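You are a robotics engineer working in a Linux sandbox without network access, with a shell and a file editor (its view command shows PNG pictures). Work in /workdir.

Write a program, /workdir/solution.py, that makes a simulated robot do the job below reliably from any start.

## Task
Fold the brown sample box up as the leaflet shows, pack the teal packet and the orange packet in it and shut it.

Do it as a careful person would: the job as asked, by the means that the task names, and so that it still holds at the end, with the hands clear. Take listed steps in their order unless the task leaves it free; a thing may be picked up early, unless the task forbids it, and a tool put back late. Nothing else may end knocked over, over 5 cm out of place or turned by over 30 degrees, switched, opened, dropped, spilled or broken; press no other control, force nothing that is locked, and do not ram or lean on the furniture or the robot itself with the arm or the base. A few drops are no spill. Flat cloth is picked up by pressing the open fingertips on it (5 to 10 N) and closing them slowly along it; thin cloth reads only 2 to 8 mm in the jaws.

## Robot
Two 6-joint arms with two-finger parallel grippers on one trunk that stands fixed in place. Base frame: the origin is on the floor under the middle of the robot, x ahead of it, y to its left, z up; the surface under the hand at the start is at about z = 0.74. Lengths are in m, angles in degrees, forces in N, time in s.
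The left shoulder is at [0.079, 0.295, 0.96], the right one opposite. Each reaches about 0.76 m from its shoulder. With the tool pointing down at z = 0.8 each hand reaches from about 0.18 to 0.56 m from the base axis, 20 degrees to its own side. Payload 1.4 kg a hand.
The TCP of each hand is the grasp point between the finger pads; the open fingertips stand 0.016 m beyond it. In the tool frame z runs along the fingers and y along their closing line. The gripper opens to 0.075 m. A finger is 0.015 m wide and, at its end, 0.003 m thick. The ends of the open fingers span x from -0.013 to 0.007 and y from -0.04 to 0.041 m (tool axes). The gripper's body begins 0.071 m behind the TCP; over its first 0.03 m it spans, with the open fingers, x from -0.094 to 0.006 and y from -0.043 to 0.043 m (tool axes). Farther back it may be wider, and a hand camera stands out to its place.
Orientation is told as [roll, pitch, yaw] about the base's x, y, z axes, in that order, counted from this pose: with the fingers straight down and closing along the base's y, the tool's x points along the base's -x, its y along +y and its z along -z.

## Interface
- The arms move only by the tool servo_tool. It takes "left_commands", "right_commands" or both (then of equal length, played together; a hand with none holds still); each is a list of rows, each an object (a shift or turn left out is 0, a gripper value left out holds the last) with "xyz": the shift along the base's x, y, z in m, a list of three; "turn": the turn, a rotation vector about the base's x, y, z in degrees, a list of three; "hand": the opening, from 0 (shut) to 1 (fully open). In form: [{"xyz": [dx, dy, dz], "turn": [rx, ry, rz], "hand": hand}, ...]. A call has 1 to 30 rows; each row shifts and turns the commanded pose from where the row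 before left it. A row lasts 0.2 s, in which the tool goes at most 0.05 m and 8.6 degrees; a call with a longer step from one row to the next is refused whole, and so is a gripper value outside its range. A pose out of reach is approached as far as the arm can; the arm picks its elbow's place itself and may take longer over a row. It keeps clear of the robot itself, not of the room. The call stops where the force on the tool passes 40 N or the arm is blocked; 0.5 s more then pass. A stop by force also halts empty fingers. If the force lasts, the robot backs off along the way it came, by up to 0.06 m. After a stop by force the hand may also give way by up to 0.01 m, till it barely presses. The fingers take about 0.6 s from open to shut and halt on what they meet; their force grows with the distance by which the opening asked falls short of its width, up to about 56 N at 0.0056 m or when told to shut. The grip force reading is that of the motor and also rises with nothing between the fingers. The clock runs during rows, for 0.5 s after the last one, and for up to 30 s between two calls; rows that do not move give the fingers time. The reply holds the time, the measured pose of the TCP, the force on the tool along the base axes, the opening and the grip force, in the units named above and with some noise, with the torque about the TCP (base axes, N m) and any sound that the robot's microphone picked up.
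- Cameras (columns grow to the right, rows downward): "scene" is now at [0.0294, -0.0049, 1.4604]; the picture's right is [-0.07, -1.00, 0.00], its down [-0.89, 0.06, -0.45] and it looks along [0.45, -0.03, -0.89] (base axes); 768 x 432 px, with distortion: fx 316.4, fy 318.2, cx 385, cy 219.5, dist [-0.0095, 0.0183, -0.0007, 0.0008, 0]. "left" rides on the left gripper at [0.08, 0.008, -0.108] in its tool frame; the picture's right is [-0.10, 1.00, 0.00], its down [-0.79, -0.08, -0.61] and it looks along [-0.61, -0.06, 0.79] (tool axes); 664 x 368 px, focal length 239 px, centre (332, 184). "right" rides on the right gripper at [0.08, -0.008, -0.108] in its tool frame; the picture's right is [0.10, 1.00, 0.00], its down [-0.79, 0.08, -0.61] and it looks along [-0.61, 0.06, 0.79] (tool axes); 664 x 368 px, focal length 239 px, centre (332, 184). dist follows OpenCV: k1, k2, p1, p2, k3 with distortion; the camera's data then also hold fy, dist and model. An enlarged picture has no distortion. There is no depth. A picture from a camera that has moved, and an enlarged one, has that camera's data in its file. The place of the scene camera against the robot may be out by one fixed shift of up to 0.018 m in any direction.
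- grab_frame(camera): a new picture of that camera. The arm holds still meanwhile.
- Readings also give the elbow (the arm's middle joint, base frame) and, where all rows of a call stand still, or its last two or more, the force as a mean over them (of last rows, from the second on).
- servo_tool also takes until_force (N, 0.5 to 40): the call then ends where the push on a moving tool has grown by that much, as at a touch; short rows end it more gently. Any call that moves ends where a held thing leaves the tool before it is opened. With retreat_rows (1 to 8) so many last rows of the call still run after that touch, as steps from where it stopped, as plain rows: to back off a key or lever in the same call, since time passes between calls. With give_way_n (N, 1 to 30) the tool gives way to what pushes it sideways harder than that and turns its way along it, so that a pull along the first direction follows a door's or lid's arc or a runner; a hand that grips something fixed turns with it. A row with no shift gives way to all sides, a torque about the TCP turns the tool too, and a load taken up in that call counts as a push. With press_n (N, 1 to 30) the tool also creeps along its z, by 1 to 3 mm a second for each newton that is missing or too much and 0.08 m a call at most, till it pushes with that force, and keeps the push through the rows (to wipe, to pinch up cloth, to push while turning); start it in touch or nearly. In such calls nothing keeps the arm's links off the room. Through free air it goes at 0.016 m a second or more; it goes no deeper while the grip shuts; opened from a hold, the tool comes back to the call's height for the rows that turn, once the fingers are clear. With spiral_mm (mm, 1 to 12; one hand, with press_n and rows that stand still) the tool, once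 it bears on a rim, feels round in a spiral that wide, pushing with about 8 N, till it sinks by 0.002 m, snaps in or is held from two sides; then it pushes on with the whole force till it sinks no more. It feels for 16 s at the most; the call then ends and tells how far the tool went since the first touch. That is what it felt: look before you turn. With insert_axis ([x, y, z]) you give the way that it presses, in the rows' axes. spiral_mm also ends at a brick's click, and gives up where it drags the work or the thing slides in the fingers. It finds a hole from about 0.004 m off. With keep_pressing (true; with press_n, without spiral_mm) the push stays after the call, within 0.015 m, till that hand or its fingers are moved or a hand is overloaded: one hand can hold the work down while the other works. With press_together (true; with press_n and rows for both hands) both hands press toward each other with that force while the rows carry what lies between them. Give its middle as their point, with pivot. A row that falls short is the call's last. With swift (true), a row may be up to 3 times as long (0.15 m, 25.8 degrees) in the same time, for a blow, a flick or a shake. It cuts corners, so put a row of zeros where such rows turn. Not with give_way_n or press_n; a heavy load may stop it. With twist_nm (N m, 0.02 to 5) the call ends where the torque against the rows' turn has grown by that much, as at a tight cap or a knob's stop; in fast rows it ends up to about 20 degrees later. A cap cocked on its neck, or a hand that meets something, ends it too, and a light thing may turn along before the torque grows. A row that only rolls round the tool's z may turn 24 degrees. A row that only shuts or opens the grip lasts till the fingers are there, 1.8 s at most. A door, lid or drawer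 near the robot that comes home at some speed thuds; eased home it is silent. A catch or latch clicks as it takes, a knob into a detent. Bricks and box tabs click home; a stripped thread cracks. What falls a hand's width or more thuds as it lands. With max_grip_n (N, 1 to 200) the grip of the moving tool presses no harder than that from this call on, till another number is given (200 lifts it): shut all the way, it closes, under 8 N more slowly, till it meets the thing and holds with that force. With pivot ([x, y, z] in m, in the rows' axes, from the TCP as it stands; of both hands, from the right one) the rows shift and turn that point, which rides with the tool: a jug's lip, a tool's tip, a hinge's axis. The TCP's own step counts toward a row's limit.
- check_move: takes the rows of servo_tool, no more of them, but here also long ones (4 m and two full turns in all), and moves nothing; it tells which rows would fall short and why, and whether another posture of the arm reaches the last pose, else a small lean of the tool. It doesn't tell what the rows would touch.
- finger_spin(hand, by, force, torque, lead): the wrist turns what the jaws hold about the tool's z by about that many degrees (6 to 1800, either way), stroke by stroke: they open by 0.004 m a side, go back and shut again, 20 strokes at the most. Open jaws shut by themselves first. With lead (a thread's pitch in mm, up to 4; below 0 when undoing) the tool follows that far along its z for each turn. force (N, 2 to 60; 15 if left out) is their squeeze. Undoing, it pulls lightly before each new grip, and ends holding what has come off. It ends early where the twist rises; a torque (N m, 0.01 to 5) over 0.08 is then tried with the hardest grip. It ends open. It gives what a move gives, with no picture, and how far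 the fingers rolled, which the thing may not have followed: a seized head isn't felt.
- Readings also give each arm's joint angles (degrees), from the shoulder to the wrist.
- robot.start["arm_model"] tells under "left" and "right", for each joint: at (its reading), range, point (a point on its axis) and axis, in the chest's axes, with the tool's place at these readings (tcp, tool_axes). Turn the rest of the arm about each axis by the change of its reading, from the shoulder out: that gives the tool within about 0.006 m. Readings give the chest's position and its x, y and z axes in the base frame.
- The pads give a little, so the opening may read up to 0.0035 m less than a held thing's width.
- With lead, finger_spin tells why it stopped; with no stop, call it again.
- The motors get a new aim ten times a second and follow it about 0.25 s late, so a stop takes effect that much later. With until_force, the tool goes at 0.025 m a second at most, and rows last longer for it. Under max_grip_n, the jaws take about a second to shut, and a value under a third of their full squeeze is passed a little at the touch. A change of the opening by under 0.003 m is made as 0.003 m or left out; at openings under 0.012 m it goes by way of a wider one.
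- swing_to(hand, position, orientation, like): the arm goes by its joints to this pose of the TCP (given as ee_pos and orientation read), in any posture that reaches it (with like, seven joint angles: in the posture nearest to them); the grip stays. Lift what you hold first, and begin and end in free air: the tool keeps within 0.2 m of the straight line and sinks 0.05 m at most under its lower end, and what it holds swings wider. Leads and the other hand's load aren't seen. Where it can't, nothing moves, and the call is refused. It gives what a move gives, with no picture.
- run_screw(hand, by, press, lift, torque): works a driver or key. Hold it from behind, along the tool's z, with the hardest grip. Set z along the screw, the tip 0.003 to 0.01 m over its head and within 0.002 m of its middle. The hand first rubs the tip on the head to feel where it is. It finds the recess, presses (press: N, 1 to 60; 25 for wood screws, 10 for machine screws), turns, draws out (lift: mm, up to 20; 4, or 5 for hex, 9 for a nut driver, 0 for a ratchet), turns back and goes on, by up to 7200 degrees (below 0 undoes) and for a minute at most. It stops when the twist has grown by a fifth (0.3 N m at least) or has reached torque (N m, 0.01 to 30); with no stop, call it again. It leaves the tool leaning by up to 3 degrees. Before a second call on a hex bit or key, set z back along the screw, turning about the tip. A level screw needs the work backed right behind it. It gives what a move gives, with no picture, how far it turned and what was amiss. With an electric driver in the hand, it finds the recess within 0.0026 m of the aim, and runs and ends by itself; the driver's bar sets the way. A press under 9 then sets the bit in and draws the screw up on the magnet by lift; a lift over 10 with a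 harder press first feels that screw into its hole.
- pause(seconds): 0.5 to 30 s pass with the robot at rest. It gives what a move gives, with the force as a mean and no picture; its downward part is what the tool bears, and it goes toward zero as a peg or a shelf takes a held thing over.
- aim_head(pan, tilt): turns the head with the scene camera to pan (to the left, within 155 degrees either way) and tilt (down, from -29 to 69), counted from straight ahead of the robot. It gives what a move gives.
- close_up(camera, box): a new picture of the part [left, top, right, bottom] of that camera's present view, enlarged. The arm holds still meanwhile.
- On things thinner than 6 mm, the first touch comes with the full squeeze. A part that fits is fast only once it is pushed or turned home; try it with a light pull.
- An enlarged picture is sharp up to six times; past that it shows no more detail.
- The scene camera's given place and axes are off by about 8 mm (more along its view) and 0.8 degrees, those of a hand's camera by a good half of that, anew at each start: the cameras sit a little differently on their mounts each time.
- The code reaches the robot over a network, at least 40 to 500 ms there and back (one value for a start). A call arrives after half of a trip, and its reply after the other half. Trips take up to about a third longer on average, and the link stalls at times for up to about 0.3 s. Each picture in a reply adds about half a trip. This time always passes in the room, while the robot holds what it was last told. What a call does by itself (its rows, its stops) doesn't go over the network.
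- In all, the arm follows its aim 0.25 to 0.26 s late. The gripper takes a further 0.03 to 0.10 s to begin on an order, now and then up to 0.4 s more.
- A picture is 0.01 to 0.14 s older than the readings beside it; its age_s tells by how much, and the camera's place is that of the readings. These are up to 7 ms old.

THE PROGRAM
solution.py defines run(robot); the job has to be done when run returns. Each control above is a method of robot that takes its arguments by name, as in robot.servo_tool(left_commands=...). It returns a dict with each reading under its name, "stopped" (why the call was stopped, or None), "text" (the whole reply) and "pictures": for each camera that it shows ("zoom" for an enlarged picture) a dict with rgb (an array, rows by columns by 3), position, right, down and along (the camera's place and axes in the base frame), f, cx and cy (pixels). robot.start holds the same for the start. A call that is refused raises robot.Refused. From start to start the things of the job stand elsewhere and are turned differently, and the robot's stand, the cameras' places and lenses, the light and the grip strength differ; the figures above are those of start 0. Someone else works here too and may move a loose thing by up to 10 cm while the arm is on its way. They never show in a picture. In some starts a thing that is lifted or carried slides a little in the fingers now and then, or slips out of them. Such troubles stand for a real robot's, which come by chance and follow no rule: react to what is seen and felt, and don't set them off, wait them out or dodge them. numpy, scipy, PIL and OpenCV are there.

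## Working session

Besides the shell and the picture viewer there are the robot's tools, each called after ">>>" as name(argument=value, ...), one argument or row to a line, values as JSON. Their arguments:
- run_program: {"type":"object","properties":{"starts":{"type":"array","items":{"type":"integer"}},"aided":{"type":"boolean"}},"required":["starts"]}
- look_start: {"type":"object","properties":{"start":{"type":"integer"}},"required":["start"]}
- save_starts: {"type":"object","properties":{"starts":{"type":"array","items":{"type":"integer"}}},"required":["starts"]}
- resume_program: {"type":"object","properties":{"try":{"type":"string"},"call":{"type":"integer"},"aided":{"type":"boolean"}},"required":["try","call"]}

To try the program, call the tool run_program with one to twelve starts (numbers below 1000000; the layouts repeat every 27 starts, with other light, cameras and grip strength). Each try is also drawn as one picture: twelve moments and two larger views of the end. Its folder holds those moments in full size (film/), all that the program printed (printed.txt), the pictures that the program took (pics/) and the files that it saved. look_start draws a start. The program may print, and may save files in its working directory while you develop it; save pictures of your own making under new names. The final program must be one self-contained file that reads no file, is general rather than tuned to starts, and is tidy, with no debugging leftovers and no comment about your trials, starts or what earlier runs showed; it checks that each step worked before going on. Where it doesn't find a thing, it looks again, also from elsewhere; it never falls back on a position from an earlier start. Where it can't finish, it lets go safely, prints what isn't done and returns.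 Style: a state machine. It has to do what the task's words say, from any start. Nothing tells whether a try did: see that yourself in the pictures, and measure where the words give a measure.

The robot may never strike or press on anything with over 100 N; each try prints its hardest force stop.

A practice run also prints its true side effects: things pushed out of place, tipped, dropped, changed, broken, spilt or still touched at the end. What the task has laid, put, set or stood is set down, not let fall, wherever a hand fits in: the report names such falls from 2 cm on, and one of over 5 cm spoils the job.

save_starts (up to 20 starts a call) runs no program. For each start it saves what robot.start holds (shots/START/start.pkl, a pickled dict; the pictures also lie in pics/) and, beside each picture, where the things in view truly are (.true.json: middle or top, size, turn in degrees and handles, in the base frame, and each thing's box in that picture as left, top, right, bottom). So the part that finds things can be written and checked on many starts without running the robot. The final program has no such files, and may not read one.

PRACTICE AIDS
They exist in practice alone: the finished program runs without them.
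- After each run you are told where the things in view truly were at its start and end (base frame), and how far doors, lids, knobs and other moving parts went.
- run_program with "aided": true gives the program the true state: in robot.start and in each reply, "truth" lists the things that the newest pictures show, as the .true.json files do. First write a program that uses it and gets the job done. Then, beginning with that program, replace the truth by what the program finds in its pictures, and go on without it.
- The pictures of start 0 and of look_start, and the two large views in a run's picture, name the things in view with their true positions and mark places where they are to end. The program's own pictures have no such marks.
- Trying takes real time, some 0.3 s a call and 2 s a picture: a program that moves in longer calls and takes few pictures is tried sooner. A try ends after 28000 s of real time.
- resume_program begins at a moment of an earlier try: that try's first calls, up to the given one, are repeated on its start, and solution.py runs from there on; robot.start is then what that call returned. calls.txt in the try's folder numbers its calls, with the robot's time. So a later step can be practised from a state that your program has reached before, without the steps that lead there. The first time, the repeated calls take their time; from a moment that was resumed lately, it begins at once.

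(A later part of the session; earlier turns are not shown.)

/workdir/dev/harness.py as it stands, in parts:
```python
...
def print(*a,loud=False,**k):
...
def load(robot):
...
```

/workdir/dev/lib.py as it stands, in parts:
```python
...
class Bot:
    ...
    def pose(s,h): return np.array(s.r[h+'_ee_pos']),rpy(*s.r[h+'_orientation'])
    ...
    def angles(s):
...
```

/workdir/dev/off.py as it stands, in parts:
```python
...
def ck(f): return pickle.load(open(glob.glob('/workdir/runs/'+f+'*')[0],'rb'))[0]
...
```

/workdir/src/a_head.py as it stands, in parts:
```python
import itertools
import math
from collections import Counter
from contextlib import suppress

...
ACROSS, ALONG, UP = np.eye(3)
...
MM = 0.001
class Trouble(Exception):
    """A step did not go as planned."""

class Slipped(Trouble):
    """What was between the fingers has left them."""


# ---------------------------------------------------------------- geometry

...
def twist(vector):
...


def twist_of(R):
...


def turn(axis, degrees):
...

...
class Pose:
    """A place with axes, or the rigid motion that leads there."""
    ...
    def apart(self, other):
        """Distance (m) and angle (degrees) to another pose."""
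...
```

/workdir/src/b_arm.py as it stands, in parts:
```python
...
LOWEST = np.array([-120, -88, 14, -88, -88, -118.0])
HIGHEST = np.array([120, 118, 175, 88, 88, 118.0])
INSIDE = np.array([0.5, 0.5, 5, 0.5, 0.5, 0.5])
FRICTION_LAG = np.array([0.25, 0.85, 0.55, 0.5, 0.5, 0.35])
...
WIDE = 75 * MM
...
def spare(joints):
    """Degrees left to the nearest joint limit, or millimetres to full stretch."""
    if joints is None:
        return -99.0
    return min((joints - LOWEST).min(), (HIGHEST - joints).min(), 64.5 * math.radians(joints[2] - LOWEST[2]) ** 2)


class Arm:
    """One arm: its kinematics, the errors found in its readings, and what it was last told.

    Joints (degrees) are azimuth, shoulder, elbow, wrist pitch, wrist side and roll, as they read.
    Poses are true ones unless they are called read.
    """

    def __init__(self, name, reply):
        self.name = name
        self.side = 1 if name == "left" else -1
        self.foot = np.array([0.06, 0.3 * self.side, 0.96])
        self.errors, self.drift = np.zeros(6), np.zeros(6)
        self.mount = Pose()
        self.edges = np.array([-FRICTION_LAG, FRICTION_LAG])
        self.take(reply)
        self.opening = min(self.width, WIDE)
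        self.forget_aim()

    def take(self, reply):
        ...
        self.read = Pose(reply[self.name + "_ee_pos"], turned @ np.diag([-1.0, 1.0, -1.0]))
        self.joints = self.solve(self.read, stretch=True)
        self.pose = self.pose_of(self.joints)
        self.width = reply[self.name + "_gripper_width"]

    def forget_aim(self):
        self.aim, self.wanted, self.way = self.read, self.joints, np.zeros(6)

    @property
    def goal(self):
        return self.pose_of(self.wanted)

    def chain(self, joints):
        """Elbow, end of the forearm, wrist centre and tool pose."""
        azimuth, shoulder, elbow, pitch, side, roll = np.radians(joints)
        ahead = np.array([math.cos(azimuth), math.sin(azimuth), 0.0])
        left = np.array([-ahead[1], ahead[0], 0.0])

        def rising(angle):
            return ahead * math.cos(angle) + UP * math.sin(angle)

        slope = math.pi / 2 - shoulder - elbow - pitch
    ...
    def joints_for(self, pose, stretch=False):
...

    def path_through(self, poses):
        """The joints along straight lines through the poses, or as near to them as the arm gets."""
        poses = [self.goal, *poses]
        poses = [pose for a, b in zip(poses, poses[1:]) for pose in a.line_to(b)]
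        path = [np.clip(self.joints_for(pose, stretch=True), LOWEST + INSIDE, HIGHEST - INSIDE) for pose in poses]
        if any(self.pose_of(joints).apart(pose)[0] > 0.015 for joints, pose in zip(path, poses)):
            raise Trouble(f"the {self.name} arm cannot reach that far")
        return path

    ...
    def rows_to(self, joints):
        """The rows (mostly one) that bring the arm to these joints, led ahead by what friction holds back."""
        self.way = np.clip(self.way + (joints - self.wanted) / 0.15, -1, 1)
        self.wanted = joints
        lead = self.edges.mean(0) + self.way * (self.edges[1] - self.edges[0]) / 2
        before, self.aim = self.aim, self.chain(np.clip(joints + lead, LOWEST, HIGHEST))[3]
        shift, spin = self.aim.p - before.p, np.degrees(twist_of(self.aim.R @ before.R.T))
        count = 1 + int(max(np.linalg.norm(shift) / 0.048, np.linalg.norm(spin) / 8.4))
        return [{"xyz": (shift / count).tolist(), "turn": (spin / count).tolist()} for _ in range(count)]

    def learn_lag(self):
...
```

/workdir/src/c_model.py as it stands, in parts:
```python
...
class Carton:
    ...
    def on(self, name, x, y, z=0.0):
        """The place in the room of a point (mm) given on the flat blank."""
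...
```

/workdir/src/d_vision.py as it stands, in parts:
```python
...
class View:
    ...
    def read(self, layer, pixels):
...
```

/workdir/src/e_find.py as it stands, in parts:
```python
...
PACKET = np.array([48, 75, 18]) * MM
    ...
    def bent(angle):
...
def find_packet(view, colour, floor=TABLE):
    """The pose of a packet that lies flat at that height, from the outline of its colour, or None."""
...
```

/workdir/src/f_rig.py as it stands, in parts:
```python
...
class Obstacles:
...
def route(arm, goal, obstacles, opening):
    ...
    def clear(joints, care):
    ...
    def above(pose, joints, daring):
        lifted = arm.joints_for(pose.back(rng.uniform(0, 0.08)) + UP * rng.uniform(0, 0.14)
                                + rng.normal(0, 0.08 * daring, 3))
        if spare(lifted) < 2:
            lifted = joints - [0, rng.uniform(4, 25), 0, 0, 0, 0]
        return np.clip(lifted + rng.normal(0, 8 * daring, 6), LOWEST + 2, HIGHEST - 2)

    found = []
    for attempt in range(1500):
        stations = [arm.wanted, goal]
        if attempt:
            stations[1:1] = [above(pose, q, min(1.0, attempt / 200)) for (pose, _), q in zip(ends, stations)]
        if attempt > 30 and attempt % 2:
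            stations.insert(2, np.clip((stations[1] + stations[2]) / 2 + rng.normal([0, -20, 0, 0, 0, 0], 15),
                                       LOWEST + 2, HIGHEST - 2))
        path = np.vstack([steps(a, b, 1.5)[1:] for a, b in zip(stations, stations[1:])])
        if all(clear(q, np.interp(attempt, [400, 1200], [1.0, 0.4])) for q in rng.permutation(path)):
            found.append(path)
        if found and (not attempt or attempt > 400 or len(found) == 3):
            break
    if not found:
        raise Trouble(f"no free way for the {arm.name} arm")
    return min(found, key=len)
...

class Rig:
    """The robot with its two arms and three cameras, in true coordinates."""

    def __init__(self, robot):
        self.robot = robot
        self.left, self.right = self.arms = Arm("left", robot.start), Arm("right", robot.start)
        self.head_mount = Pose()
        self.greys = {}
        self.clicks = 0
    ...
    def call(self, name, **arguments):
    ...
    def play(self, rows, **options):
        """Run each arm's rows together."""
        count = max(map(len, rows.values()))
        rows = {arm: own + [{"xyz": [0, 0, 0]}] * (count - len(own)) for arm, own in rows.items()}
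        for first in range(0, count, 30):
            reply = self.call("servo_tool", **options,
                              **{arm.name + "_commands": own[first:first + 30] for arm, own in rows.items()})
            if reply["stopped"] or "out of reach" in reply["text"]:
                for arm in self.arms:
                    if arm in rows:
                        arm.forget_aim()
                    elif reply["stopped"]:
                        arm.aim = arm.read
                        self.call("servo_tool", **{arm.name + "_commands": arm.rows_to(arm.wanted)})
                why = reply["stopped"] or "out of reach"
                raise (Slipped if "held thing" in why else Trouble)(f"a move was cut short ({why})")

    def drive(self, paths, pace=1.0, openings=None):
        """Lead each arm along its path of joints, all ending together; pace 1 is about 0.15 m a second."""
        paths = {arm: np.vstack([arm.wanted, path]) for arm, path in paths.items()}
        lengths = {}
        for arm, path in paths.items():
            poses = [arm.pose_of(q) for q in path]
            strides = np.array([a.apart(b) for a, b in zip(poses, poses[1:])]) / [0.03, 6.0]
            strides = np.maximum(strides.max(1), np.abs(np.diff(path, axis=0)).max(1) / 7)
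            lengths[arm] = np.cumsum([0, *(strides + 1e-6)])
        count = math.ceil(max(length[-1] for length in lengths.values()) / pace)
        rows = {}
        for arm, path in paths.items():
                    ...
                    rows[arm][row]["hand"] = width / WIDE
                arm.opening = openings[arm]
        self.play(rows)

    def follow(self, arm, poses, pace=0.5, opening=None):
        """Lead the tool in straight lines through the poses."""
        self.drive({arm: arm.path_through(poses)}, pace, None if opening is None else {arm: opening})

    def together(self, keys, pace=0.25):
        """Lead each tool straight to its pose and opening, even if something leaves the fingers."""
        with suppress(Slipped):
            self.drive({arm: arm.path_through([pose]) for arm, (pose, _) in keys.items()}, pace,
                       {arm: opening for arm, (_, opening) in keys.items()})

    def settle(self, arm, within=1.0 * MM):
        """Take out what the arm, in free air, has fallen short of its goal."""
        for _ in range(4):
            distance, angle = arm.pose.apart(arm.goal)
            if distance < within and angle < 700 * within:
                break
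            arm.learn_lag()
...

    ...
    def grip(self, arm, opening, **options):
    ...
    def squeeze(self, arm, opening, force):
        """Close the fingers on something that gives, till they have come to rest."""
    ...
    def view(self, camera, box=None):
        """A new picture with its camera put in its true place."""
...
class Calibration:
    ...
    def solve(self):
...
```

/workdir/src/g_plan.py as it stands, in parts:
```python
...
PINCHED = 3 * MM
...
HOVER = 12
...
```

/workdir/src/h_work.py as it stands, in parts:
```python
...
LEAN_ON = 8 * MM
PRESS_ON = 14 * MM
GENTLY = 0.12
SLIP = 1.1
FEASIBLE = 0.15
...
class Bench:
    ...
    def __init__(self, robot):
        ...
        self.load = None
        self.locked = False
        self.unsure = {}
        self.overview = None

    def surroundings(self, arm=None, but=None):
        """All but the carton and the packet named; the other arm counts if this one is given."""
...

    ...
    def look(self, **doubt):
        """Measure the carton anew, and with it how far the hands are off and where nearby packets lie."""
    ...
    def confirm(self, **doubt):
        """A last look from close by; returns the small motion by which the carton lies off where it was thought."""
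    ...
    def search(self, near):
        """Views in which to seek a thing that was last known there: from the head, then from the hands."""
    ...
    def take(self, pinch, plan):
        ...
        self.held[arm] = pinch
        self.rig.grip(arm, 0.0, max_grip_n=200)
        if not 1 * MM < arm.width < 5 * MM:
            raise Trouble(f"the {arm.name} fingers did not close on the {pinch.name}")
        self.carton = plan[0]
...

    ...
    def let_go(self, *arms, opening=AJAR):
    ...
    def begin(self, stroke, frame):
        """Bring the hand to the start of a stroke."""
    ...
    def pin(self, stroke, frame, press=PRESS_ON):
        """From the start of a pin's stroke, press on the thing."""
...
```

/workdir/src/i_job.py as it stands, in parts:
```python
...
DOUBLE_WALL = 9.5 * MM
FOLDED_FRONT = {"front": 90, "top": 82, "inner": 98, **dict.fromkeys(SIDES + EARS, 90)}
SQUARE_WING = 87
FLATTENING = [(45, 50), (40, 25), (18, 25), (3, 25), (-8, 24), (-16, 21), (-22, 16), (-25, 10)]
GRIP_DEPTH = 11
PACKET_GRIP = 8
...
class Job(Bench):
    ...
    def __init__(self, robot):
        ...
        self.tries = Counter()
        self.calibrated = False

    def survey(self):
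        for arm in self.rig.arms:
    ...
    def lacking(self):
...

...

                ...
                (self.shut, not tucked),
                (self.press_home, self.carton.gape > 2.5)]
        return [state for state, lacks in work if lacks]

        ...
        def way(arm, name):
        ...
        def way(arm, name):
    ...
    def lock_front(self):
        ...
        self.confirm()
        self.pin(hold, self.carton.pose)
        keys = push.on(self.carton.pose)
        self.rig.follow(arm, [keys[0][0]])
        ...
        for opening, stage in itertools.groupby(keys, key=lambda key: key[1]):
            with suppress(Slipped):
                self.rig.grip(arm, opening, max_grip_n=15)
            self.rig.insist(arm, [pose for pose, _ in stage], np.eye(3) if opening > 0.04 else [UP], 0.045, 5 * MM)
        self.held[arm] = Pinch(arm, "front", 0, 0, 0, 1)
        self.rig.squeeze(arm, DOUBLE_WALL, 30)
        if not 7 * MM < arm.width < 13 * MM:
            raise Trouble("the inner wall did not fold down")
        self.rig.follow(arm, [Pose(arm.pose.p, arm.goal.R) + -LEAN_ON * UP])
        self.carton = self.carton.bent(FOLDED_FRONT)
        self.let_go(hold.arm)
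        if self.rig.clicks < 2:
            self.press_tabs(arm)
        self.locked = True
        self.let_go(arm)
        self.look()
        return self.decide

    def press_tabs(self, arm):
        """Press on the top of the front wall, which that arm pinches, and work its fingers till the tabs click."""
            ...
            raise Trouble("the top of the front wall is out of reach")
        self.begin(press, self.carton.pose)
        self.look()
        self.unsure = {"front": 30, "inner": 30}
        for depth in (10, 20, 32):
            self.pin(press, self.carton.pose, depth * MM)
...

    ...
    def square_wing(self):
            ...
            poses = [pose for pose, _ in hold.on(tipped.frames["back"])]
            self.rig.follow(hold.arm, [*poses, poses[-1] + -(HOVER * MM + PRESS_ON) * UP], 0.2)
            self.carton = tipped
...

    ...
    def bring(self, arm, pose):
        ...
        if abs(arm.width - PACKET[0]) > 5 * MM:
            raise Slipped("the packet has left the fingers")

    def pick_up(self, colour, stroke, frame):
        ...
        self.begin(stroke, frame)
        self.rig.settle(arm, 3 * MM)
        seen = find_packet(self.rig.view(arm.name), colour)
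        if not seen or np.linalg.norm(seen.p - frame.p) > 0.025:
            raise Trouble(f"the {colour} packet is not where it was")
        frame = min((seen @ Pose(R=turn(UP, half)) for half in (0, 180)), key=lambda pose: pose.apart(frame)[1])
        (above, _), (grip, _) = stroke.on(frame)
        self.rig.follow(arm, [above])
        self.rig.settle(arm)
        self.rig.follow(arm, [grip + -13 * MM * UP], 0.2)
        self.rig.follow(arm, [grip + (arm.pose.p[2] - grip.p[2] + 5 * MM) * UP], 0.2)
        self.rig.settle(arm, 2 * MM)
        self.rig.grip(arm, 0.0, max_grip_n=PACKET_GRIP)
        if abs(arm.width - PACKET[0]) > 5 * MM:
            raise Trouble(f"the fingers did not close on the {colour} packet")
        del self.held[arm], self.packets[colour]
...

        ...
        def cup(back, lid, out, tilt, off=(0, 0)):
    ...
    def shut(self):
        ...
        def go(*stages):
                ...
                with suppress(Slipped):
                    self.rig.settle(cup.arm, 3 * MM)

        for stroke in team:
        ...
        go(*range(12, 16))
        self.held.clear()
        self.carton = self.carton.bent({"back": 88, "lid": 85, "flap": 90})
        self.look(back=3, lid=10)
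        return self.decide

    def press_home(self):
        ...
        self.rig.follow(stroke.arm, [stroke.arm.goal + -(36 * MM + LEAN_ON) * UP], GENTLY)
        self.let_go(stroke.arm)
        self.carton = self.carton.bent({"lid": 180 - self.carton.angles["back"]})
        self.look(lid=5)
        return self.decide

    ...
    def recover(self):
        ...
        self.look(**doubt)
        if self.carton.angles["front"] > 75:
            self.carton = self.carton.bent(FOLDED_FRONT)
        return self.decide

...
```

View /workdir/pics/m.png

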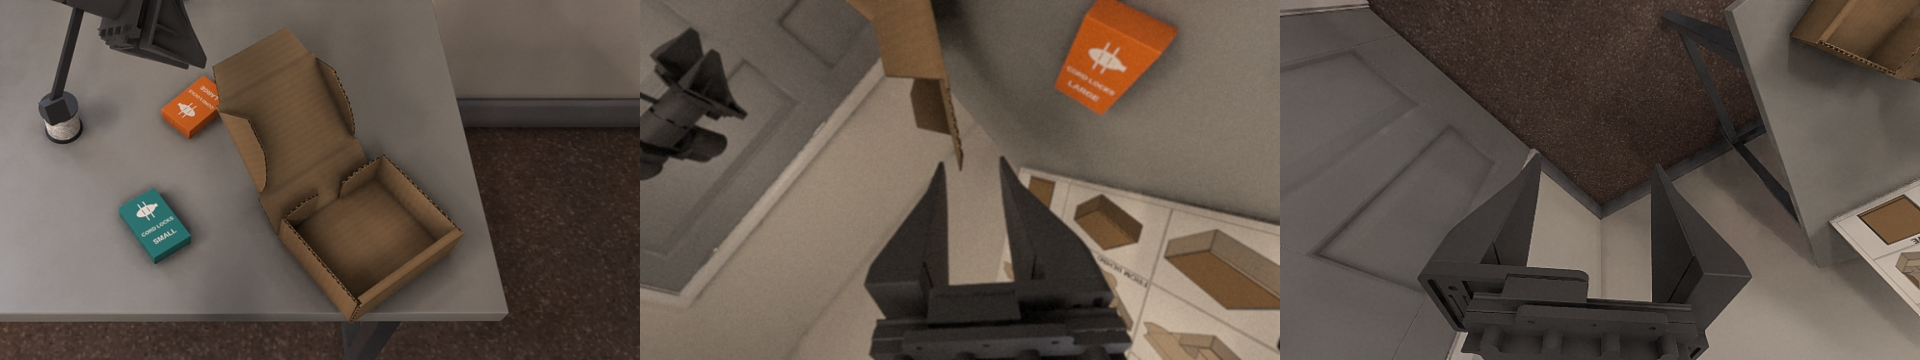

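```bash
cd /workdir && awk '/=== .* square_wing/{p=1} p' runs/073_start11/log.txt | cut -c1-170 | grep -v '^square_wing' | head -60; echo; grep -B8 -A3 'TROUBLE \[360' runs/073_start14/log.txt | cut -c1-170;  grep -B5 -A2 'TROUBLE \[832' runs/073_start14/log.txt | cut -c1-170; grep -B4 -A2 'TROUBLE \[304' runs/073_start3/log.txt | cut -c1-170; grep -B8 -A8 'TROUBLE \[920' runs/073_start1/log.txt | cut -c1-170
```

```text
=== 787 t=1349 real=1697 square_wing (480,-169) yaw -28.8 b=36 w+=58 w-=57
 [787] carry to [ 0.38  -0.161] -75
 [787] pinch right side+ (23, 0, 0, 1)
 [792] look m=0.58/409 moved 1,0 err -10.2 -1.9 -0.5 w+=54/58 r[-1,,2,,0]
   ?? settle right left 4.9mm 0.8deg [ 0.  -0.   0.8 -0.  -0.1 -0. ]
 [807] look m=0.51/375 moved 7,0 err -9.9 -1.6 -0.5 w+=54/58 r[2,1,0]
 [815] look m=0.51/368 moved 3,0 err -9.1 -1.2 -0.4 w+=54/58 l[0,1,2] r[-2,-3,,2]
   ?? settle right left 10.4mm 1.7deg [ 0.1 -0.9  2.5  0.1  0.1 -0. ]
 [839] insist [-1. -3.  1.] lead 30 (416,-162) yaw -69.4 tilt 36 b=35 w+=168 w-=56
 [840] held 8 (416,-162) yaw -69.4 tilt 36 b=35 w+=171 w-=56
 [846] look m=0.51/423 moved 8,5 err -9.4 -1.2 -0.4 w+=101/102 l[,1,,1,-2] r[-1,,1,,1]
 [854] look m=0.56/383 moved 3,0 err -9.3 -1.5 -0.4 l[2,4,2] r[,1,-2,,2]
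 [877] insist [ 0. -1.  2.] lead 4 (430,-179) yaw -72.1 tilt 35 b=35 w+=99 w-=80
 [878] held 8 (430,-179) yaw -72.1 tilt 35 b=35 w+=99 w-=80
 [884] look m=0.50/458 moved 21,3 err -10.2 -1.4 -0.5 w-=59/58 l[-3,-2,-1] r[-2,,4,-3]
=== 884 t=1526 real=1956 lay_flat (428,-180) yaw -72.2 tilt 35 b=35 w+=99 w-=58
 [884] pinch right side+ (23, 0, -30, 1)
 [888] look m=0.50/516 moved 0,0 err -10.2 -1.5 -0.6 l[1,3,2] r[1,2,2]
 [904] look m=0.52/533 moved 2,0 err -10.0 -1.8 -0.5 l[-2,-3,-1] r[-2,,0,-2]
=== 904 t=1552 real=1986 square_wing (417,-184) yaw -72.4 b=35 w+=99 w-=58
 [910] look m=0.58/344 moved 2,0 err -10.0 -1.5 -0.5 l[1,0,1] r[-1,-2,,3]
   ?? settle left left 4.6mm 0.8deg [ 0.1 -0.  -0.3 -0.5 -0.1  0. ]
TROUBLE [921] square_wing: the left arm cannot reach that far ['new', 'insist', 'follow', 'path_through']
     l err [ -3.6  20.6 -12.6] [3.5 2.1 1. ] w 0.0 F [-10.5, 9.0, 1.1]
     r err [-0.2 -2.4 16.7] [-0.2 -0.2 -0.2] w 0.0 F [-4.7, -2.0, 8.8]
=== 921 t=1574 real=2012 recover (429,-180) yaw -72.7 tilt 35 b=35 w+=98 w-=106
 [935] look m=0.42/697 moved 0,0 err -9.9 -1.7 -0.6 w-=59/58 l[,2,,1,-1] r[,2,-2,,2]
=== 935 t=1606 real=2046 square_wing (411,-194) yaw -88.7 b=36 w+=97 w-=58
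 [935] carry to [ 0.38  -0.161] -75
 [935] pinch right side+ (23, 0, 0, 1)
 [939] look m=0.44/608 moved 0,0 err -9.8 -1.9 -0.5 l[0,0,0] r[0,1,1]
 [953] look m=0.47/603 moved 5,1 err -9.6 -1.6 -0.8 l[,1,,2,-1] r[,0,,0,-2]
 [959] look m=0.55/337 moved 2,0 err -8.8 -1.3 -0.6 l[1,1,1] r[,0,-2,,3]
TROUBLE [970] square_wing: the left arm cannot reach that far ['new', 'insist', 'follow', 'path_through']
     l err [-1.5 23.1 -6.6] [4.  1.5 0.9] w 0.0 F [-8.7, 10.1, 2.6]
     r err [ 1.  -0.7 15.3] [-0.2 -0.3  0.1] w 0.0 F [-1.1, -1.0, 7.1]
=== 970 t=1658 real=2103 recover (404,-161) yaw -75.0 tilt 36 b=36 w+=97 w-=122
END 970 real=2103 survey calibrate first_sidex3 second_side square_sidex2 turn_earx4 raise_front lock_front recover lock_front recover lock_front recover lock_front raise

 [326] carry to [ 0.42  -0.122] -165
 [326] pinch right side+ (23, 0, 0, 1)
 [331] look m=0.45/361 moved 1,0 err -8.7 -1.7 0.4 s+=89/84 s-=89/85 r[,2,,1,-2]
 [343] look m=0.47/361 moved 5,0 err -9.2 -2.3 -0.3 s+=89/84 s-=89/85 r[,0,-2,-1]
 [343] pinch right back ear- (45, -6, 60, 1)
 [349] look m=0.51/440 moved 0,0 err -9.2 -2.5 -0.2 s+=89/84 s-=89/85 r[2,3,1]
   ?? settle right left 3.5mm 0.5deg [-0.1 -0.2 -0.3  0.1  0.1 -0.1]
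   ?? settle right left 10.1mm 1.2deg [ 0.  -0.1 -1.6  0.4 -0.1  0.1]
TROUBLE [360] turn_ear: the right fingers did not close on the back ear- ['prepare', 'grasp', 'take', 'take']
     l err [-4.5 -1.6 -5.4] [-0.9  1.6 -0.3] w 0.0751 F [-0.1, -0.6, -0.3]
     r err [7.8 0.5 7.6] [ 0.1 -1.4 -0. ] w 0.0 F [3.8, 0.9, -1.6]
turn_ear: the right fingers did not close on the back ear-
 [808] look m=0.53/473 moved 0,0 err -8.8 -2.4 0.2 l[,1,-3,,1] r[,2,-2,,2]
 [822] look m=0.52/442 moved 10,4 err -9.2 -1.8 -0.1 l[,0,,1,-1] r[,0,,2,-2]
 [822] pinch left flap (22, -5, 45, -1)
 [827] look m=0.52/407 moved 5,6 err -9.4 -1.8 -0.3 l[0,0,0] r[3,1,2]
   ?? settle left left 11.7mm 1.2deg [-0.1  0.2  2.  -0.9  0.   0. ]
TROUBLE [832] bend_flap: the left arm cannot reach that far ['bend_on_lid', 'prepare', 'grasp', 'take', 'take', 'follow', 'path_through']
     l err [ -3.3  -0.  -11.2] [ 0.4  1.1 -0.1] w 0.034 F [3.9, -0.9, 0.3]
     r err [ 0.3 -0.1  1.5] [-0.4  0.2  0. ] w 0.0751 F [3.0, -2.5, 0.6]
 [286] look m=0.47/381 moved 0,0 err -10.0 0.5 0.3 fe-=91/87 be-=-0/-7 r[-1,,1,-1]
 [298] look m=0.45/403 moved 12,0 err -10.0 0.3 0.1 s+=89/85 fe-=91/87 be-=-0/-7 r[1,1,0]
 [298] pinch right back ear- (45, -6, 75, 1)
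 [304] look m=0.49/409 moved 0,0 err -10.2 0.2 0.0 s+=89/85 fe-=91/87 r[-1,,0,-3]
TROUBLE [304] turn_ear: the right arm cannot reach that far ['prepare', 'grasp', 'take', 'take', 'follow', 'path_through']
     l err [ 0.6 -0.9  0.4] [ 0.2 -0.5  0. ] w 0.0751 F [1.1, 0.2, -0.1]
     r err [7.8 0.1 0.9] [ 0.3 -1.8 -0.3] w 0.0342 F [-17.5, -2.5, -1.6]
 [863] carry to [ 0.38  -0.108] -150
 [863] pinch right side+ (23, 0, -15, 1)
 [868] look m=0.59/468 moved 0,0 err 5.1 1.9 1.1 w-=103/99 r[,1,-1,,1]
 [880] look m=0.50/255 moved 1,1 err 5.8 1.0 0.7 w-=103/99 r[0,0,0]
 [897] look m=0.48/254 moved 1,1 err 5.4 1.5 -0.0 w-=103/99 l[,0,,3,-2] r[2,3,2]
   ?? settle left left 2.7mm 0.7deg [ 0.  -0.1  0.  -0.6  0.1 -0.1]
 [910] look m=0.48/282 moved 3,1 err 5.4 1.6 0.1 w-=103/99 l[-3,-1,-1] r[1,0,1]
=== 913 t=1874 real=2300 pack (372,-111) yaw -148.9 b=34 l=36 fl=54 w+=102 w-=99
TROUBLE [920] pack: the teal packet is not where it was ['pick_up']
     l err [-1.3 -0.2 -1. ] [ 0.1  0.  -0.1] w 0.0688 F [1.1, -0.7, 3.5]
     r err [-0.3  0.6 -1.1] [-0.5  0.2  0.2] w 0.0752 F [3.3, -1.7, 1.4]
pack: the teal packet is not where it was
=== 920 t=1883 real=2306 recover (372,-111) yaw -148.8 b=34 l=36 fl=54 w+=102 w-=99
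 [932] look m=0.53/796 moved 0,0 err 5.0 1.7 0.3 l[,1,,3,-1] r[,0,-1,,1]
=== 932 t=1906 real=2330 pack (372,-111) yaw -148.8 b=34 l=36 fl=54 w+=102 w-=99
 [936] carry to [0.42  0.012] 150
 [936] pinch right side+ (29, 0, 0, -1)
```

```bash
cd /workdir && cat > dev/q.py <<'E'
exec(open('/workdir/dev/off.py').read())
for f,n in (('073_start14/ck_0360','right'),('073_start14/ck_0832','left'),('073_start3/ck_0304','right'),('073_start11/ck_0921','left')):
    j=ck(f);a=getattr(j,n)
    print(f,'joints',a.joints.round(1),'wanted',a.wanted.round(1),'aim',a.solve(a.aim,True).round(1),'way',a.way.round(1));print(a.edges.round(2),a.errors.round(1),a.drift.round(1),(a.aim.p-a.read.p)*1e3)
E
python3 dev/q.py; grep -h 'settle' runs/073_*/log.txt | grep '??' | awk '{v=$5; sub("mm","",v); if (v+0>6) print}' | head -40; grep -h '?? settle' runs/073_*/log.txt | wc -l
```

```text
073_start14/ck_0360 joints [   6.3   60.3   56.    66.8   28.9 -103.1] wanted [   6.4   60.4   57.8   66.5   29.  -103.1] aim [   6.2   59.1   56.5   66.5   29.1 -103. ] way [ 0.8 -1.  -1.  -1.   0.4  0.5]
[[-0.22 -1.26 -1.25  0.05 -0.15 -0.61]
 [-0.1   0.2   0.16  0.01  0.24  0.36]] [-1.1 -0.2  1.3  1.3  1.1  1.2] [ 0.6  0.  -0.4 -0.3 -0.7  0.9] [ 2.213 -0.058  7.876]
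073_start14/ck_0832 joints [-17.5  74.   27.1  50.1 -55.5   3. ] wanted [-17.4  73.8  25.2  51.  -55.5   3. ] aim [-17.7  72.8  26.6  50.  -56.3   2.8] way [-1. -1.  1. -1. -1. -1.]
[[-0.33 -0.94  0.65 -1.04 -0.76 -0.21]
 [ 0.39 -0.35  1.4  -0.5   0.03  0.07]] [ 0.3  0.3  0.3  2.6 -0.2  1. ] [ 0.1  0.1 -0.1  0.  -0.1 -0.1] [ 0.638 -4.039 15.721]
073_start3/ck_0304 joints [  12.6   68.1   30.8   82.2   15.7 -105.9] wanted [  12.7   68.3   30.6   84.    15.9 -106. ] aim [  12.3   68.7   30.    84.9   16.3 -106.4] way [-1.  1. -1.  1.  1. -1.]
[[-0.4  -1.19 -0.62 -0.13 -0.19 -0.32]
 [-0.07  0.45  0.06  0.86  0.39  0.41]] [ 0.7 -0.   0.8  1.5 -1.7 -0.5] [ 0.1  0.2  0.3 -0.1 -0.3  0.2] [-9.238 -2.724 -2.369]
073_start11/ck_0921 joints [-30.7  76.7  31.7  45.6  -5.4 -78.8] wanted [-31.7  77.4  29.2  43.7  -7.1 -79.6] aim [-32.   78.   29.8  43.3  -6.7 -80.1] way [-1.  1. -1.  1.  1. -1.]
[[-0.31 -1.28  0.65 -1.04 -0.19 -0.46]
 [ 0.14  0.64  0.67 -0.37  0.39  0.12]] [-0.7 -0.1  0.7  0.9  1.4  2.1] [-0.  -0.  -0.1 -0.   0.1  0.2] [ -0.312 -20.823   2.567]
   ?? settle right left 7.7mm 0.5deg [-0.   0.8  0.2 -0.5 -0.  -0.1]
   ?? settle right left 7.4mm 1.0deg [-0.2 -0.1  1.4 -0.3 -0.1 -0.1]
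   ?? settle right left 10.4mm 1.7deg [ 0.1 -0.9  2.5  0.1  0.1 -0. ]
   ?? settle left left 6.4mm 1.0deg [-0.   0.3  0.3  0.4  0.1  0.1]
   ?? settle right left 10.1mm 1.2deg [ 0.  -0.1 -1.6  0.4 -0.1  0.1]
   ?? settle left left 11.7mm 1.2deg [-0.1  0.2  2.  -0.9  0.   0. ]
   ?? settle left left 7.6mm 1.0deg [-0.1 -0.2 -0.6 -0.1 -0.1 -0. ]
   ?? settle left left 9.6mm 1.2deg [-0.   1.3 -0.6  0.6  0.   0. ]
   ?? settle right left 10.4mm 1.2deg [ 0.1  0.5  1.1 -0.4 -0.  -0. ]
   ?? settle left left 7.5mm 0.9deg [-0.1 -0.4 -0.9  0.6  0.1  0.3]
   ?? settle right left 15.9mm 1.3deg [-0.  -0.8 -1.8  1.3 -0.1 -0. ]
   ?? settle left left 6.1mm 0.7deg [ 0.2  0.2 -1.6  0.7  0.2 -0.2]
   ?? settle left left 8.8mm 1.8deg [ 0.   0.   0.3  1.6 -0.   0.2]
58
```

```bash
cd /workdir && cat > dev/q.py <<'E'
exec(open('/workdir/dev/off.py').read())
for d in sorted(glob.glob('/workdir/runs/073_*')):
    last={};out=[]
    for f in sorted(glob.glob(d+'/ck_*')):
        job,label,n,truth=pickle.load(open(f,'rb'))
        for k in('teal packet','orange packet','spool of white cord'):
            if k in truth:
                c=np.array(truth[k]['centre'])
                if k in last and np.linalg.norm(c-last[k])>.003 and not (k.split()[0] in last.get('pk',{})): out.append(f"{n}:{label}:{k[:4]} {(last[k]*1e3).round().astype(int)}->{(c*1e3).round().astype(int)}")
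                last[k]=c
        last['pk']=job.packed
    print(d[-7:],'\n   '.join(out))
E
python3 dev/q.py; sed -n 910,922p runs/073_start1/calls.txt; ls runs/073_start1/pics | grep png | awk -F_ '$1>905 && $1<935' | tr '\n' ' ';  ls runs/073_start1/pics | tail -3
```

```text
_start1 913:pack:oran [488 175 749]->[ 350 -134  752]
   920:recover:teal [310 196 749]->[298 247 749]
   932:pack:teal [298 247 749]->[294 261 749]
   990:shut:teal [294 261 749]->[438 -12 752]
start11 
start14 917:pack:teal [331 104 749]->[363 112 749]
   978:pack:teal [363 112 749]->[ 459 -108  752]
   990:pack:oran [585  99 749]->[490  78 749]
   1005:pack:oran [490  78 749]->[482 109 749]
   1065:shut:oran [482 109 749]->[453 -58 752]
_start2 303:raise_front:oran [560 -15 749]->[577  -2 749]
   847:pack:teal [411  45 749]->[ 398 -185  752]
   861:pack:oran [577  -2 749]->[505 -27 749]
   900:shut:oran [505 -27 749]->[ 456 -171  752]
_start3 814:pack:oran [336 138 749]->[ 425 -109  752]
   867:shut:teal [510  64 749]->[ 424 -113  752]
_start4 1024:pack:teal [339 148 749]->[356 176 749]
   1082:pack:teal [356 176 749]->[ 415 -120  752]
   1137:shut:oran [447 124 749]->[ 415 -102  752]
_start5 898:pack:oran [535  99 749]->[ 350 -109  752]
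   933:shut:teal [351 112 749]->[394 -73 752]
_start7 815:pack:teal [347  73 749]->[ 356 -138  752]
   829:pack:oran [627  88 749]->[549  85 749]
   840:pack:oran [549  85 749]->[468 113 749]
   882:shut:oran [468 113 749]->[ 406 -106  752]
910 1865.1 s grab_frame
911 1873.6 s servo_tool
912 1874.5 s servo_tool
913 1874.8 s close_up
914 1876.0 s servo_tool
915 1877.0 s servo_tool
916 1877.2 s close_up
917 1878.5 s servo_tool
918 1881.9 s servo_tool
919 1882.9 s servo_tool
920 1883.2 s grab_frame
921 1884.9 s servo_tool
922 1886.5 s servo_tool
914_zoom.png 915_left.png 916_right.png 920_zoom.png 923_zoom.png 926_zoom.png 927_left.png 928_right.png 993_right.png
997_zoom.json
997_zoom.png
```

```bash
cd /workdir && ls pics | head -60; ls runs | head -8; ls runs/001*/pics runs/002*/pics 2>/dev/null | head -40
```

```text
m.png
m2.png
002_start0
003_start0
004_start0
005_start0
006_start0
007_start0
008_start0
009_start0
runs/002_start0/pics:
000_left.json
000_left.png
000_right.json
000_right.png
000_scene.json
000_scene.png
003_scene.json
003_scene.png
004_zoom.json
004_zoom.png
```

View /workdir/runs/002_start0/pics/004_zoom.png

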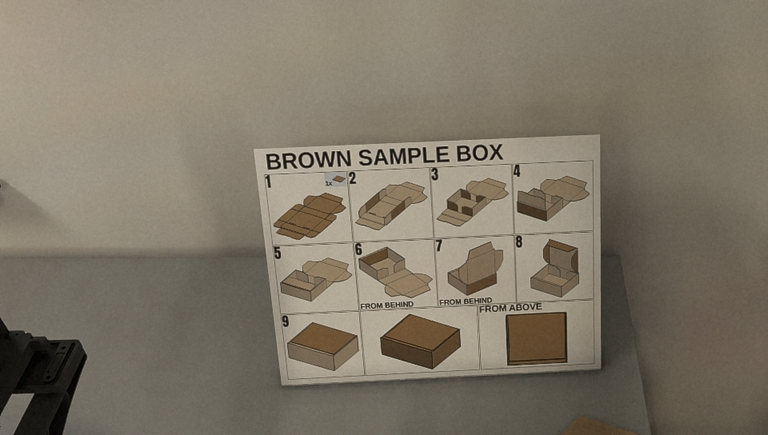

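```bash
cd /workdir && ls runs/00[3-5]*/pics/*zoom.png; ls start0 start0/pics
```

```text
runs/003_start0/pics/003_zoom.png
runs/003_start0/pics/004_zoom.png
runs/003_start0/pics/005_zoom.png
runs/003_start0/pics/006_zoom.png
runs/003_start0/pics/008_zoom.png
runs/003_start0/pics/009_zoom.png
runs/003_start0/pics/010_zoom.png
start0:
pics

start0/pics:
000_left.json
000_left.png
000_right.json
000_right.png
000_scene.json
000_scene.png
```

```bash
cd /workdir && cat > dev/ed.py <<'E'
def sub(p,*pairs):
    p='/workdir/src/'+p if '/' not in p else p
    s=open(p).read()
    for a,b in zip(pairs[::2],pairs[1::2]):
        assert s.count(a)==1,(p,s.count(a),a)
        s=s.replace(a,b)
    open(p,'w').write(s)
E
python3 - <<'E'
import sys;sys.path.insert(0,'/workdir/dev')
from ed import sub
sub('a_head.py','import math\n','import math\nimport re\n','''class Slipped(Trouble):
    """What was between the fingers has left them."""


''','')
sub('b_arm.py',
'INSIDE = np.array([0.5, 0.5, 5, 0.5, 0.5, 0.5])','INSIDE = np.array([0.5, 0.5, 11, 0.5, 0.5, 0.5])\nDRAWING_IN = np.array([0, -0.49, 1, -0.51, 0, 0])',
'''    """Degrees left to the nearest joint limit, or millimetres to full stretch."""''','''    """Degrees left to the nearest joint limit, or millimetres to a stretch at which forces read far too high."""''',
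'64.5 * math.radians(joints[2] - LOWEST[2]) ** 2)','64.5 * math.radians(joints[2] - LOWEST[2]) ** 2 - 3.5)',
'''class Arm:''','''def bounded(joints):
    """These joints brought inside their limits, with the arm drawn in if it is stretched."""
    return np.clip(joints + max(0.0, (LOWEST + INSIDE - joints)[2]) * DRAWING_IN, LOWEST + INSIDE, HIGHEST - INSIDE)


def rows_between(start, end):
    shift, spin = end.p - start.p, np.degrees(twist_of(end.R @ start.R.T))
    count = 1 + int(max(np.linalg.norm(shift) / 0.048, np.linalg.norm(spin) / 8.4))
    return [{"xyz": (shift / count).tolist(), "turn": (spin / count).tolist()} for _ in range(count)]


class Arm:''',
'''        self.opening = min(self.width, WIDE)
''','''        self.opening = min(self.width, WIDE)
        self.holds = False
''',
'def path_through(self, poses):','def path_through(self, poses, tolerance=0.015):',
'path = [np.clip(self.joints_for(pose, stretch=True), LOWEST + INSIDE, HIGHEST - INSIDE) for pose in poses]','path = [bounded(self.joints_for(pose, stretch=True)) for pose in poses]',
'[0] > 0.015 for','[0] > tolerance for',
'''        shift, spin = self.aim.p - before.p, np.degrees(twist_of(self.aim.R @ before.R.T))
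        count = 1 + int(max(np.linalg.norm(shift) / 0.048, np.linalg.norm(spin) / 8.4))
        return [{"xyz": (shift / count).tolist(), "turn": (spin / count).tolist()} for _ in range(count)]
''','''        return rows_between(before, self.aim)

    def rows_back(self, rest):
        """After a stop: the rows to where the rest of the rows begin, and that rest."""
        aim = self.aim
        for row in rest[::-1]:
            aim = Pose(aim.p - row["xyz"], twist(-np.radians(row["turn"])) @ aim.R)
        return rows_between(self.read, aim) + rest
''')
sub('f_rig.py',
'''return np.clip(lifted + rng.normal(0, 8 * daring, 6), LOWEST + 2, HIGHEST - 2)''','return bounded(lifted + rng.normal(0, 8 * daring, 6))',
'''np.clip((stations[1] + stations[2]) / 2 + rng.normal([0, -20, 0, 0, 0, 0], 15),
                                       LOWEST + 2, HIGHEST - 2))''','bounded((stations[1] + stations[2]) / 2 + rng.normal([0, -20, 0, 0, 0, 0], 15)))',
'''class Rig:''','''STILL = {"xyz": [0, 0, 0], "turn": [0, 0, 0]}


class Rig:''',
'''        """Run each arm's rows together."""
        count = max(map(len, rows.values()))
        rows = {arm: own + [{"xyz": [0, 0, 0]}] * (count - len(own)) for arm, own in rows.items()}
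        for first in range(0, count, 30):
            reply = self.call("servo_tool", **options,
                              **{arm.name + "_commands": own[first:first + 30] for arm, own in rows.items()})
            if reply["stopped"] or "out of reach" in reply["text"]:
                for arm in self.arms:
                    if arm in rows:
                        arm.forget_aim()
                    elif reply["stopped"]:
                        arm.aim = arm.read
                        self.call("servo_tool", **{arm.name + "_commands": arm.rows_to(arm.wanted)})
                why = reply["stopped"] or "out of reach"
                raise (Slipped if "held thing" in why else Trouble)(f"a move was cut short ({why})")
''','''        """Run each arm's rows together. They go on when card that is only being pushed leaves the fingers."""
        while any(rows.values()):
            count = min(30, max(map(len, rows.values())))
            reply = self.call("servo_tool", **options,
                              **{arm.name + "_commands": (own + [STILL] * count)[:count] for arm, own in rows.items()})
            why = reply["stopped"] or ("out of reach" if "out of reach" in reply["text"] else "")
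            left = re.search(r"row (\\d+) \\((\\w+) hand\\): the held thing left", why)
            if left and not getattr(self, left[2]).holds:
                rows = {arm: arm.rows_back(rows.get(arm, [])[int(left[1]):]) for arm in self.arms}
            elif why:
                for arm in self.arms:
                    if arm in rows:
                        arm.forget_aim()
                    elif reply["stopped"]:
                        self.call("servo_tool", **{arm.name + "_commands": arm.rows_back([])})
                raise Trouble(f"a move was cut short ({why})")
            else:
                rows = {arm: own[count:] for arm, own in rows.items()}
''',
'''        """Lead each tool straight to its pose and opening, even if something leaves the fingers."""
        with suppress(Slipped):
            self.drive({arm: arm.path_through([pose]) for arm, (pose, _) in keys.items()}, pace,
                       {arm: opening for arm, (_, opening) in keys.items()})
''','''        """Lead each tool straight to its pose and opening."""
        self.drive({arm: arm.path_through([pose]) for arm, (pose, _) in keys.items()}, pace,
                   {arm: opening for arm, (_, opening) in keys.items()})
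''',
'''    def follow(self, arm, poses, pace=0.5, opening=None):
        """Lead the tool in straight lines through the poses."""
        self.drive({arm: arm.path_through(poses)}, pace, None if opening is None else {arm: opening})''',
'''    def follow(self, arm, poses, pace=0.5):
        """Lead the tool in straight lines through the poses."""
        self.drive({arm: arm.path_through(poses)}, pace)''',
'''        for _ in range(4):
            distance, angle = arm.pose.apart(arm.goal)
            if distance < within and angle < 700 * within:
''','''        for tolerance in [within] * 4 + [within + 2 * MM] * 4:
            distance, angle = arm.pose.apart(arm.goal)
            if distance < tolerance and angle < 700 * tolerance:
''',
'''                with suppress(Slipped):
                    self.follow(arm, [pose + lead], 0.3)
''','''                self.drive({arm: arm.path_through([pose + lead], most + 0.015)}, 0.3)
''',
'''        arm.opening = opening
        self.play({arm: [{"hand": opening / WIDE}, {"xyz": [0, 0, 0]}]}, **options)
''','''        arm.opening, arm.holds = opening, False
        self.play({arm: [{**STILL, "hand": opening / WIDE}, STILL]}, **options)

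    def hold(self, arm, force, width, tolerance):
        """Shut the fingers; tells whether they now hold something of that width."""
        self.grip(arm, 0.0, max_grip_n=force)
        arm.holds = abs(arm.width - width) < tolerance
        return arm.holds
''')
sub('h_work.py',
'PRESS_ON = 14 * MM\n','PRESS_ON = 14 * MM\nBEAR_DOWN = 26 * MM\n',
'''        self.locked = False
''','',
'''    def surroundings(self''','''    @property
    def locked(self):
        """Whether both tabs of the front wall have been heard to click home."""
        return self.rig.clicks >= 2

    def surroundings(self''',
'''        self.rig.grip(arm, 0.0, max_grip_n=200)
        if not 1 * MM < arm.width < 5 * MM:
''','''        if not self.rig.hold(arm, 200, PINCHED, 2 * MM):
''')
sub('i_job.py',
'''        self.calibrated = False
''','''        self.calibrated = False
        self.pressed = False
''',
'(self.press_home, self.carton.gape > 2.5)]','(self.press_home, not self.pressed or self.carton.gape > FLUSH)]',
'SQUARE_WING = 87\n','SQUARE_WING = 87\nFLUSH = 4.5\n',
'''        self.pin(hold, self.carton.pose)
        keys''','''        self.pin(hold, self.carton.pose, BEAR_DOWN)
        keys''',
'''            with suppress(Slipped):
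                self.rig.grip(arm, opening, max_grip_n=15)
''','''            self.rig.grip(arm, opening, max_grip_n=15)
''',
'''        self.rig.squeeze(arm, DOUBLE_WALL, 30)
        if not 7 * MM < arm.width < 13 * MM:
            raise Trouble("the inner wall did not fold down")
        self.rig.follow(arm, [Pose(arm.pose.p, arm.goal.R) + -LEAN_ON * UP])
        self.carton = self.carton.bent(FOLDED_FRONT)
        self.let_go(hold.arm)
        if self.rig.clicks < 2:
            self.press_tabs(arm)
        self.locked = True
        self.let_go(arm)
        self.look()
        return self.decide
''','''        self.pinch_walls(arm, keys[-1][0])
        self.carton = self.carton.bent(FOLDED_FRONT)
        self.let_go(hold.arm)
        if not self.locked:
            self.press_tabs(arm)
        self.let_go(arm)
        self.look()
        return self.decide

    def pinch_walls(self, arm, pose):
        """Squeeze the inner wall against the front wall, easing upward if its tabs catch on the base."""
        for rise in (0, 7, 14):
            self.rig.follow(arm, [pose + rise * MM * UP])
            self.rig.squeeze(arm, DOUBLE_WALL, 30)
            if arm.width < 14 * MM:
                break
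        self.rig.follow(arm, [pose + -LEAN_ON * UP])
        if not self.locked:
            self.rig.squeeze(arm, 0.0, 30)
        if not 7 * MM < arm.width < 14 * MM:
            raise Trouble("the inner wall did not fold down")
''',
'''        self.begin(press, self.carton.pose)
        self.look()
        self.unsure = {"front": 30, "inner": 30}
        for depth in (10, 20, 32):''','''        self.begin(press, self.carton.pose)
        self.confirm()
        self.unsure = {"front": 30, "inner": 30}
        for depth in (14, 22, 32):''',
'''                if self.rig.clicks < 2:
                    self.rig.squeeze(arm, opening, 30)
            if self.rig.clicks >= 2:''','''                if not self.locked:
                    self.rig.squeeze(arm, opening, 30)
            if self.locked:''',
'poses[-1] + -(HOVER * MM + PRESS_ON) * UP], 0.2)','poses[-1] + -(HOVER * MM + BEAR_DOWN) * UP], 0.2)',
'''            raise Slipped("the packet has left the fingers")''','''            raise Trouble("the packet has left the fingers")''',
'''        self.rig.settle(arm, 3 * MM)
        seen = find_packet(self.rig.view(arm.name), colour)
        if not seen or np.linalg.norm(seen.p - frame.p) > 0.025:
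            raise Trouble(f"the {colour} packet is not where it was")
        frame = min((seen @ Pose(R=turn(UP, half)) for half in (0, 180)), key=lambda pose: pose.apart(frame)[1])
        (above, _), (grip, _) = stroke.on(frame)
        self.rig.follow(arm, [above])
        self.rig.settle(arm)
''','''        for tolerance in (25 * MM, 6 * MM):
            seen = find_packet(self.rig.view(arm.name), colour)
            if not seen or np.linalg.norm(seen.p - frame.p) > tolerance:
                raise Trouble(f"the {colour} packet is not where it was")
            frame = min((seen @ Pose(R=turn(UP, half)) for half in (0, 180)), key=lambda pose: pose.apart(frame)[1])
            (above, _), (grip, _) = stroke.on(frame)
            self.rig.follow(arm, [above])
            self.rig.settle(arm)
''',
'''        self.rig.grip(arm, 0.0, max_grip_n=PACKET_GRIP)
        if abs(arm.width - PACKET[0]) > 5 * MM:
''','''        if not self.rig.hold(arm, PACKET_GRIP, PACKET[0], 5 * MM):
''',
'''                with suppress(Slipped):
                    self.rig.settle(cup.arm, 3 * MM)
''','''                self.rig.settle(cup.arm, 3 * MM)
''',
'''        self.held.clear()
        self.carton = self.carton.bent({"back": 88''','''        self.held.clear()
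        self.pressed = False
        self.carton = self.carton.bent({"back": 88''',
'''        self.let_go(stroke.arm)
        self.carton = self.carton.bent({"lid": 180''','''        self.let_go(stroke.arm)
        self.pressed = True
        self.carton = self.carton.bent({"lid": 180''',
'''        if self.carton.angles["front"] > 75:
''','''        if self.locked or self.carton.angles["front"] > 75:
''')
E
grep -n Slipped src/*.py; grep -n "def pack" -A45 src/i_job.py | head -5; grep -n "locked" dev/*.py | cut -c1-150
```

```text
455:    def pack(self):
456-        """Set a packet down in one half of the box, its fingers sliding down close to the wall."""
457-        for colour in [colour for colour in COLOURS if colour not in self.packed]:
458-            self.locate(colour)
459-        halves = [-np.sign(place[0]) for place in self.packed.values()] or [1, -1]
dev/harness.py:83:    pickle.dump((views,e,(doubt,),{'locked':job.locked,'held':[bool(h) for h in job.held.values()]},t,set(spy.fresh)),open(f'obs_{sp
```

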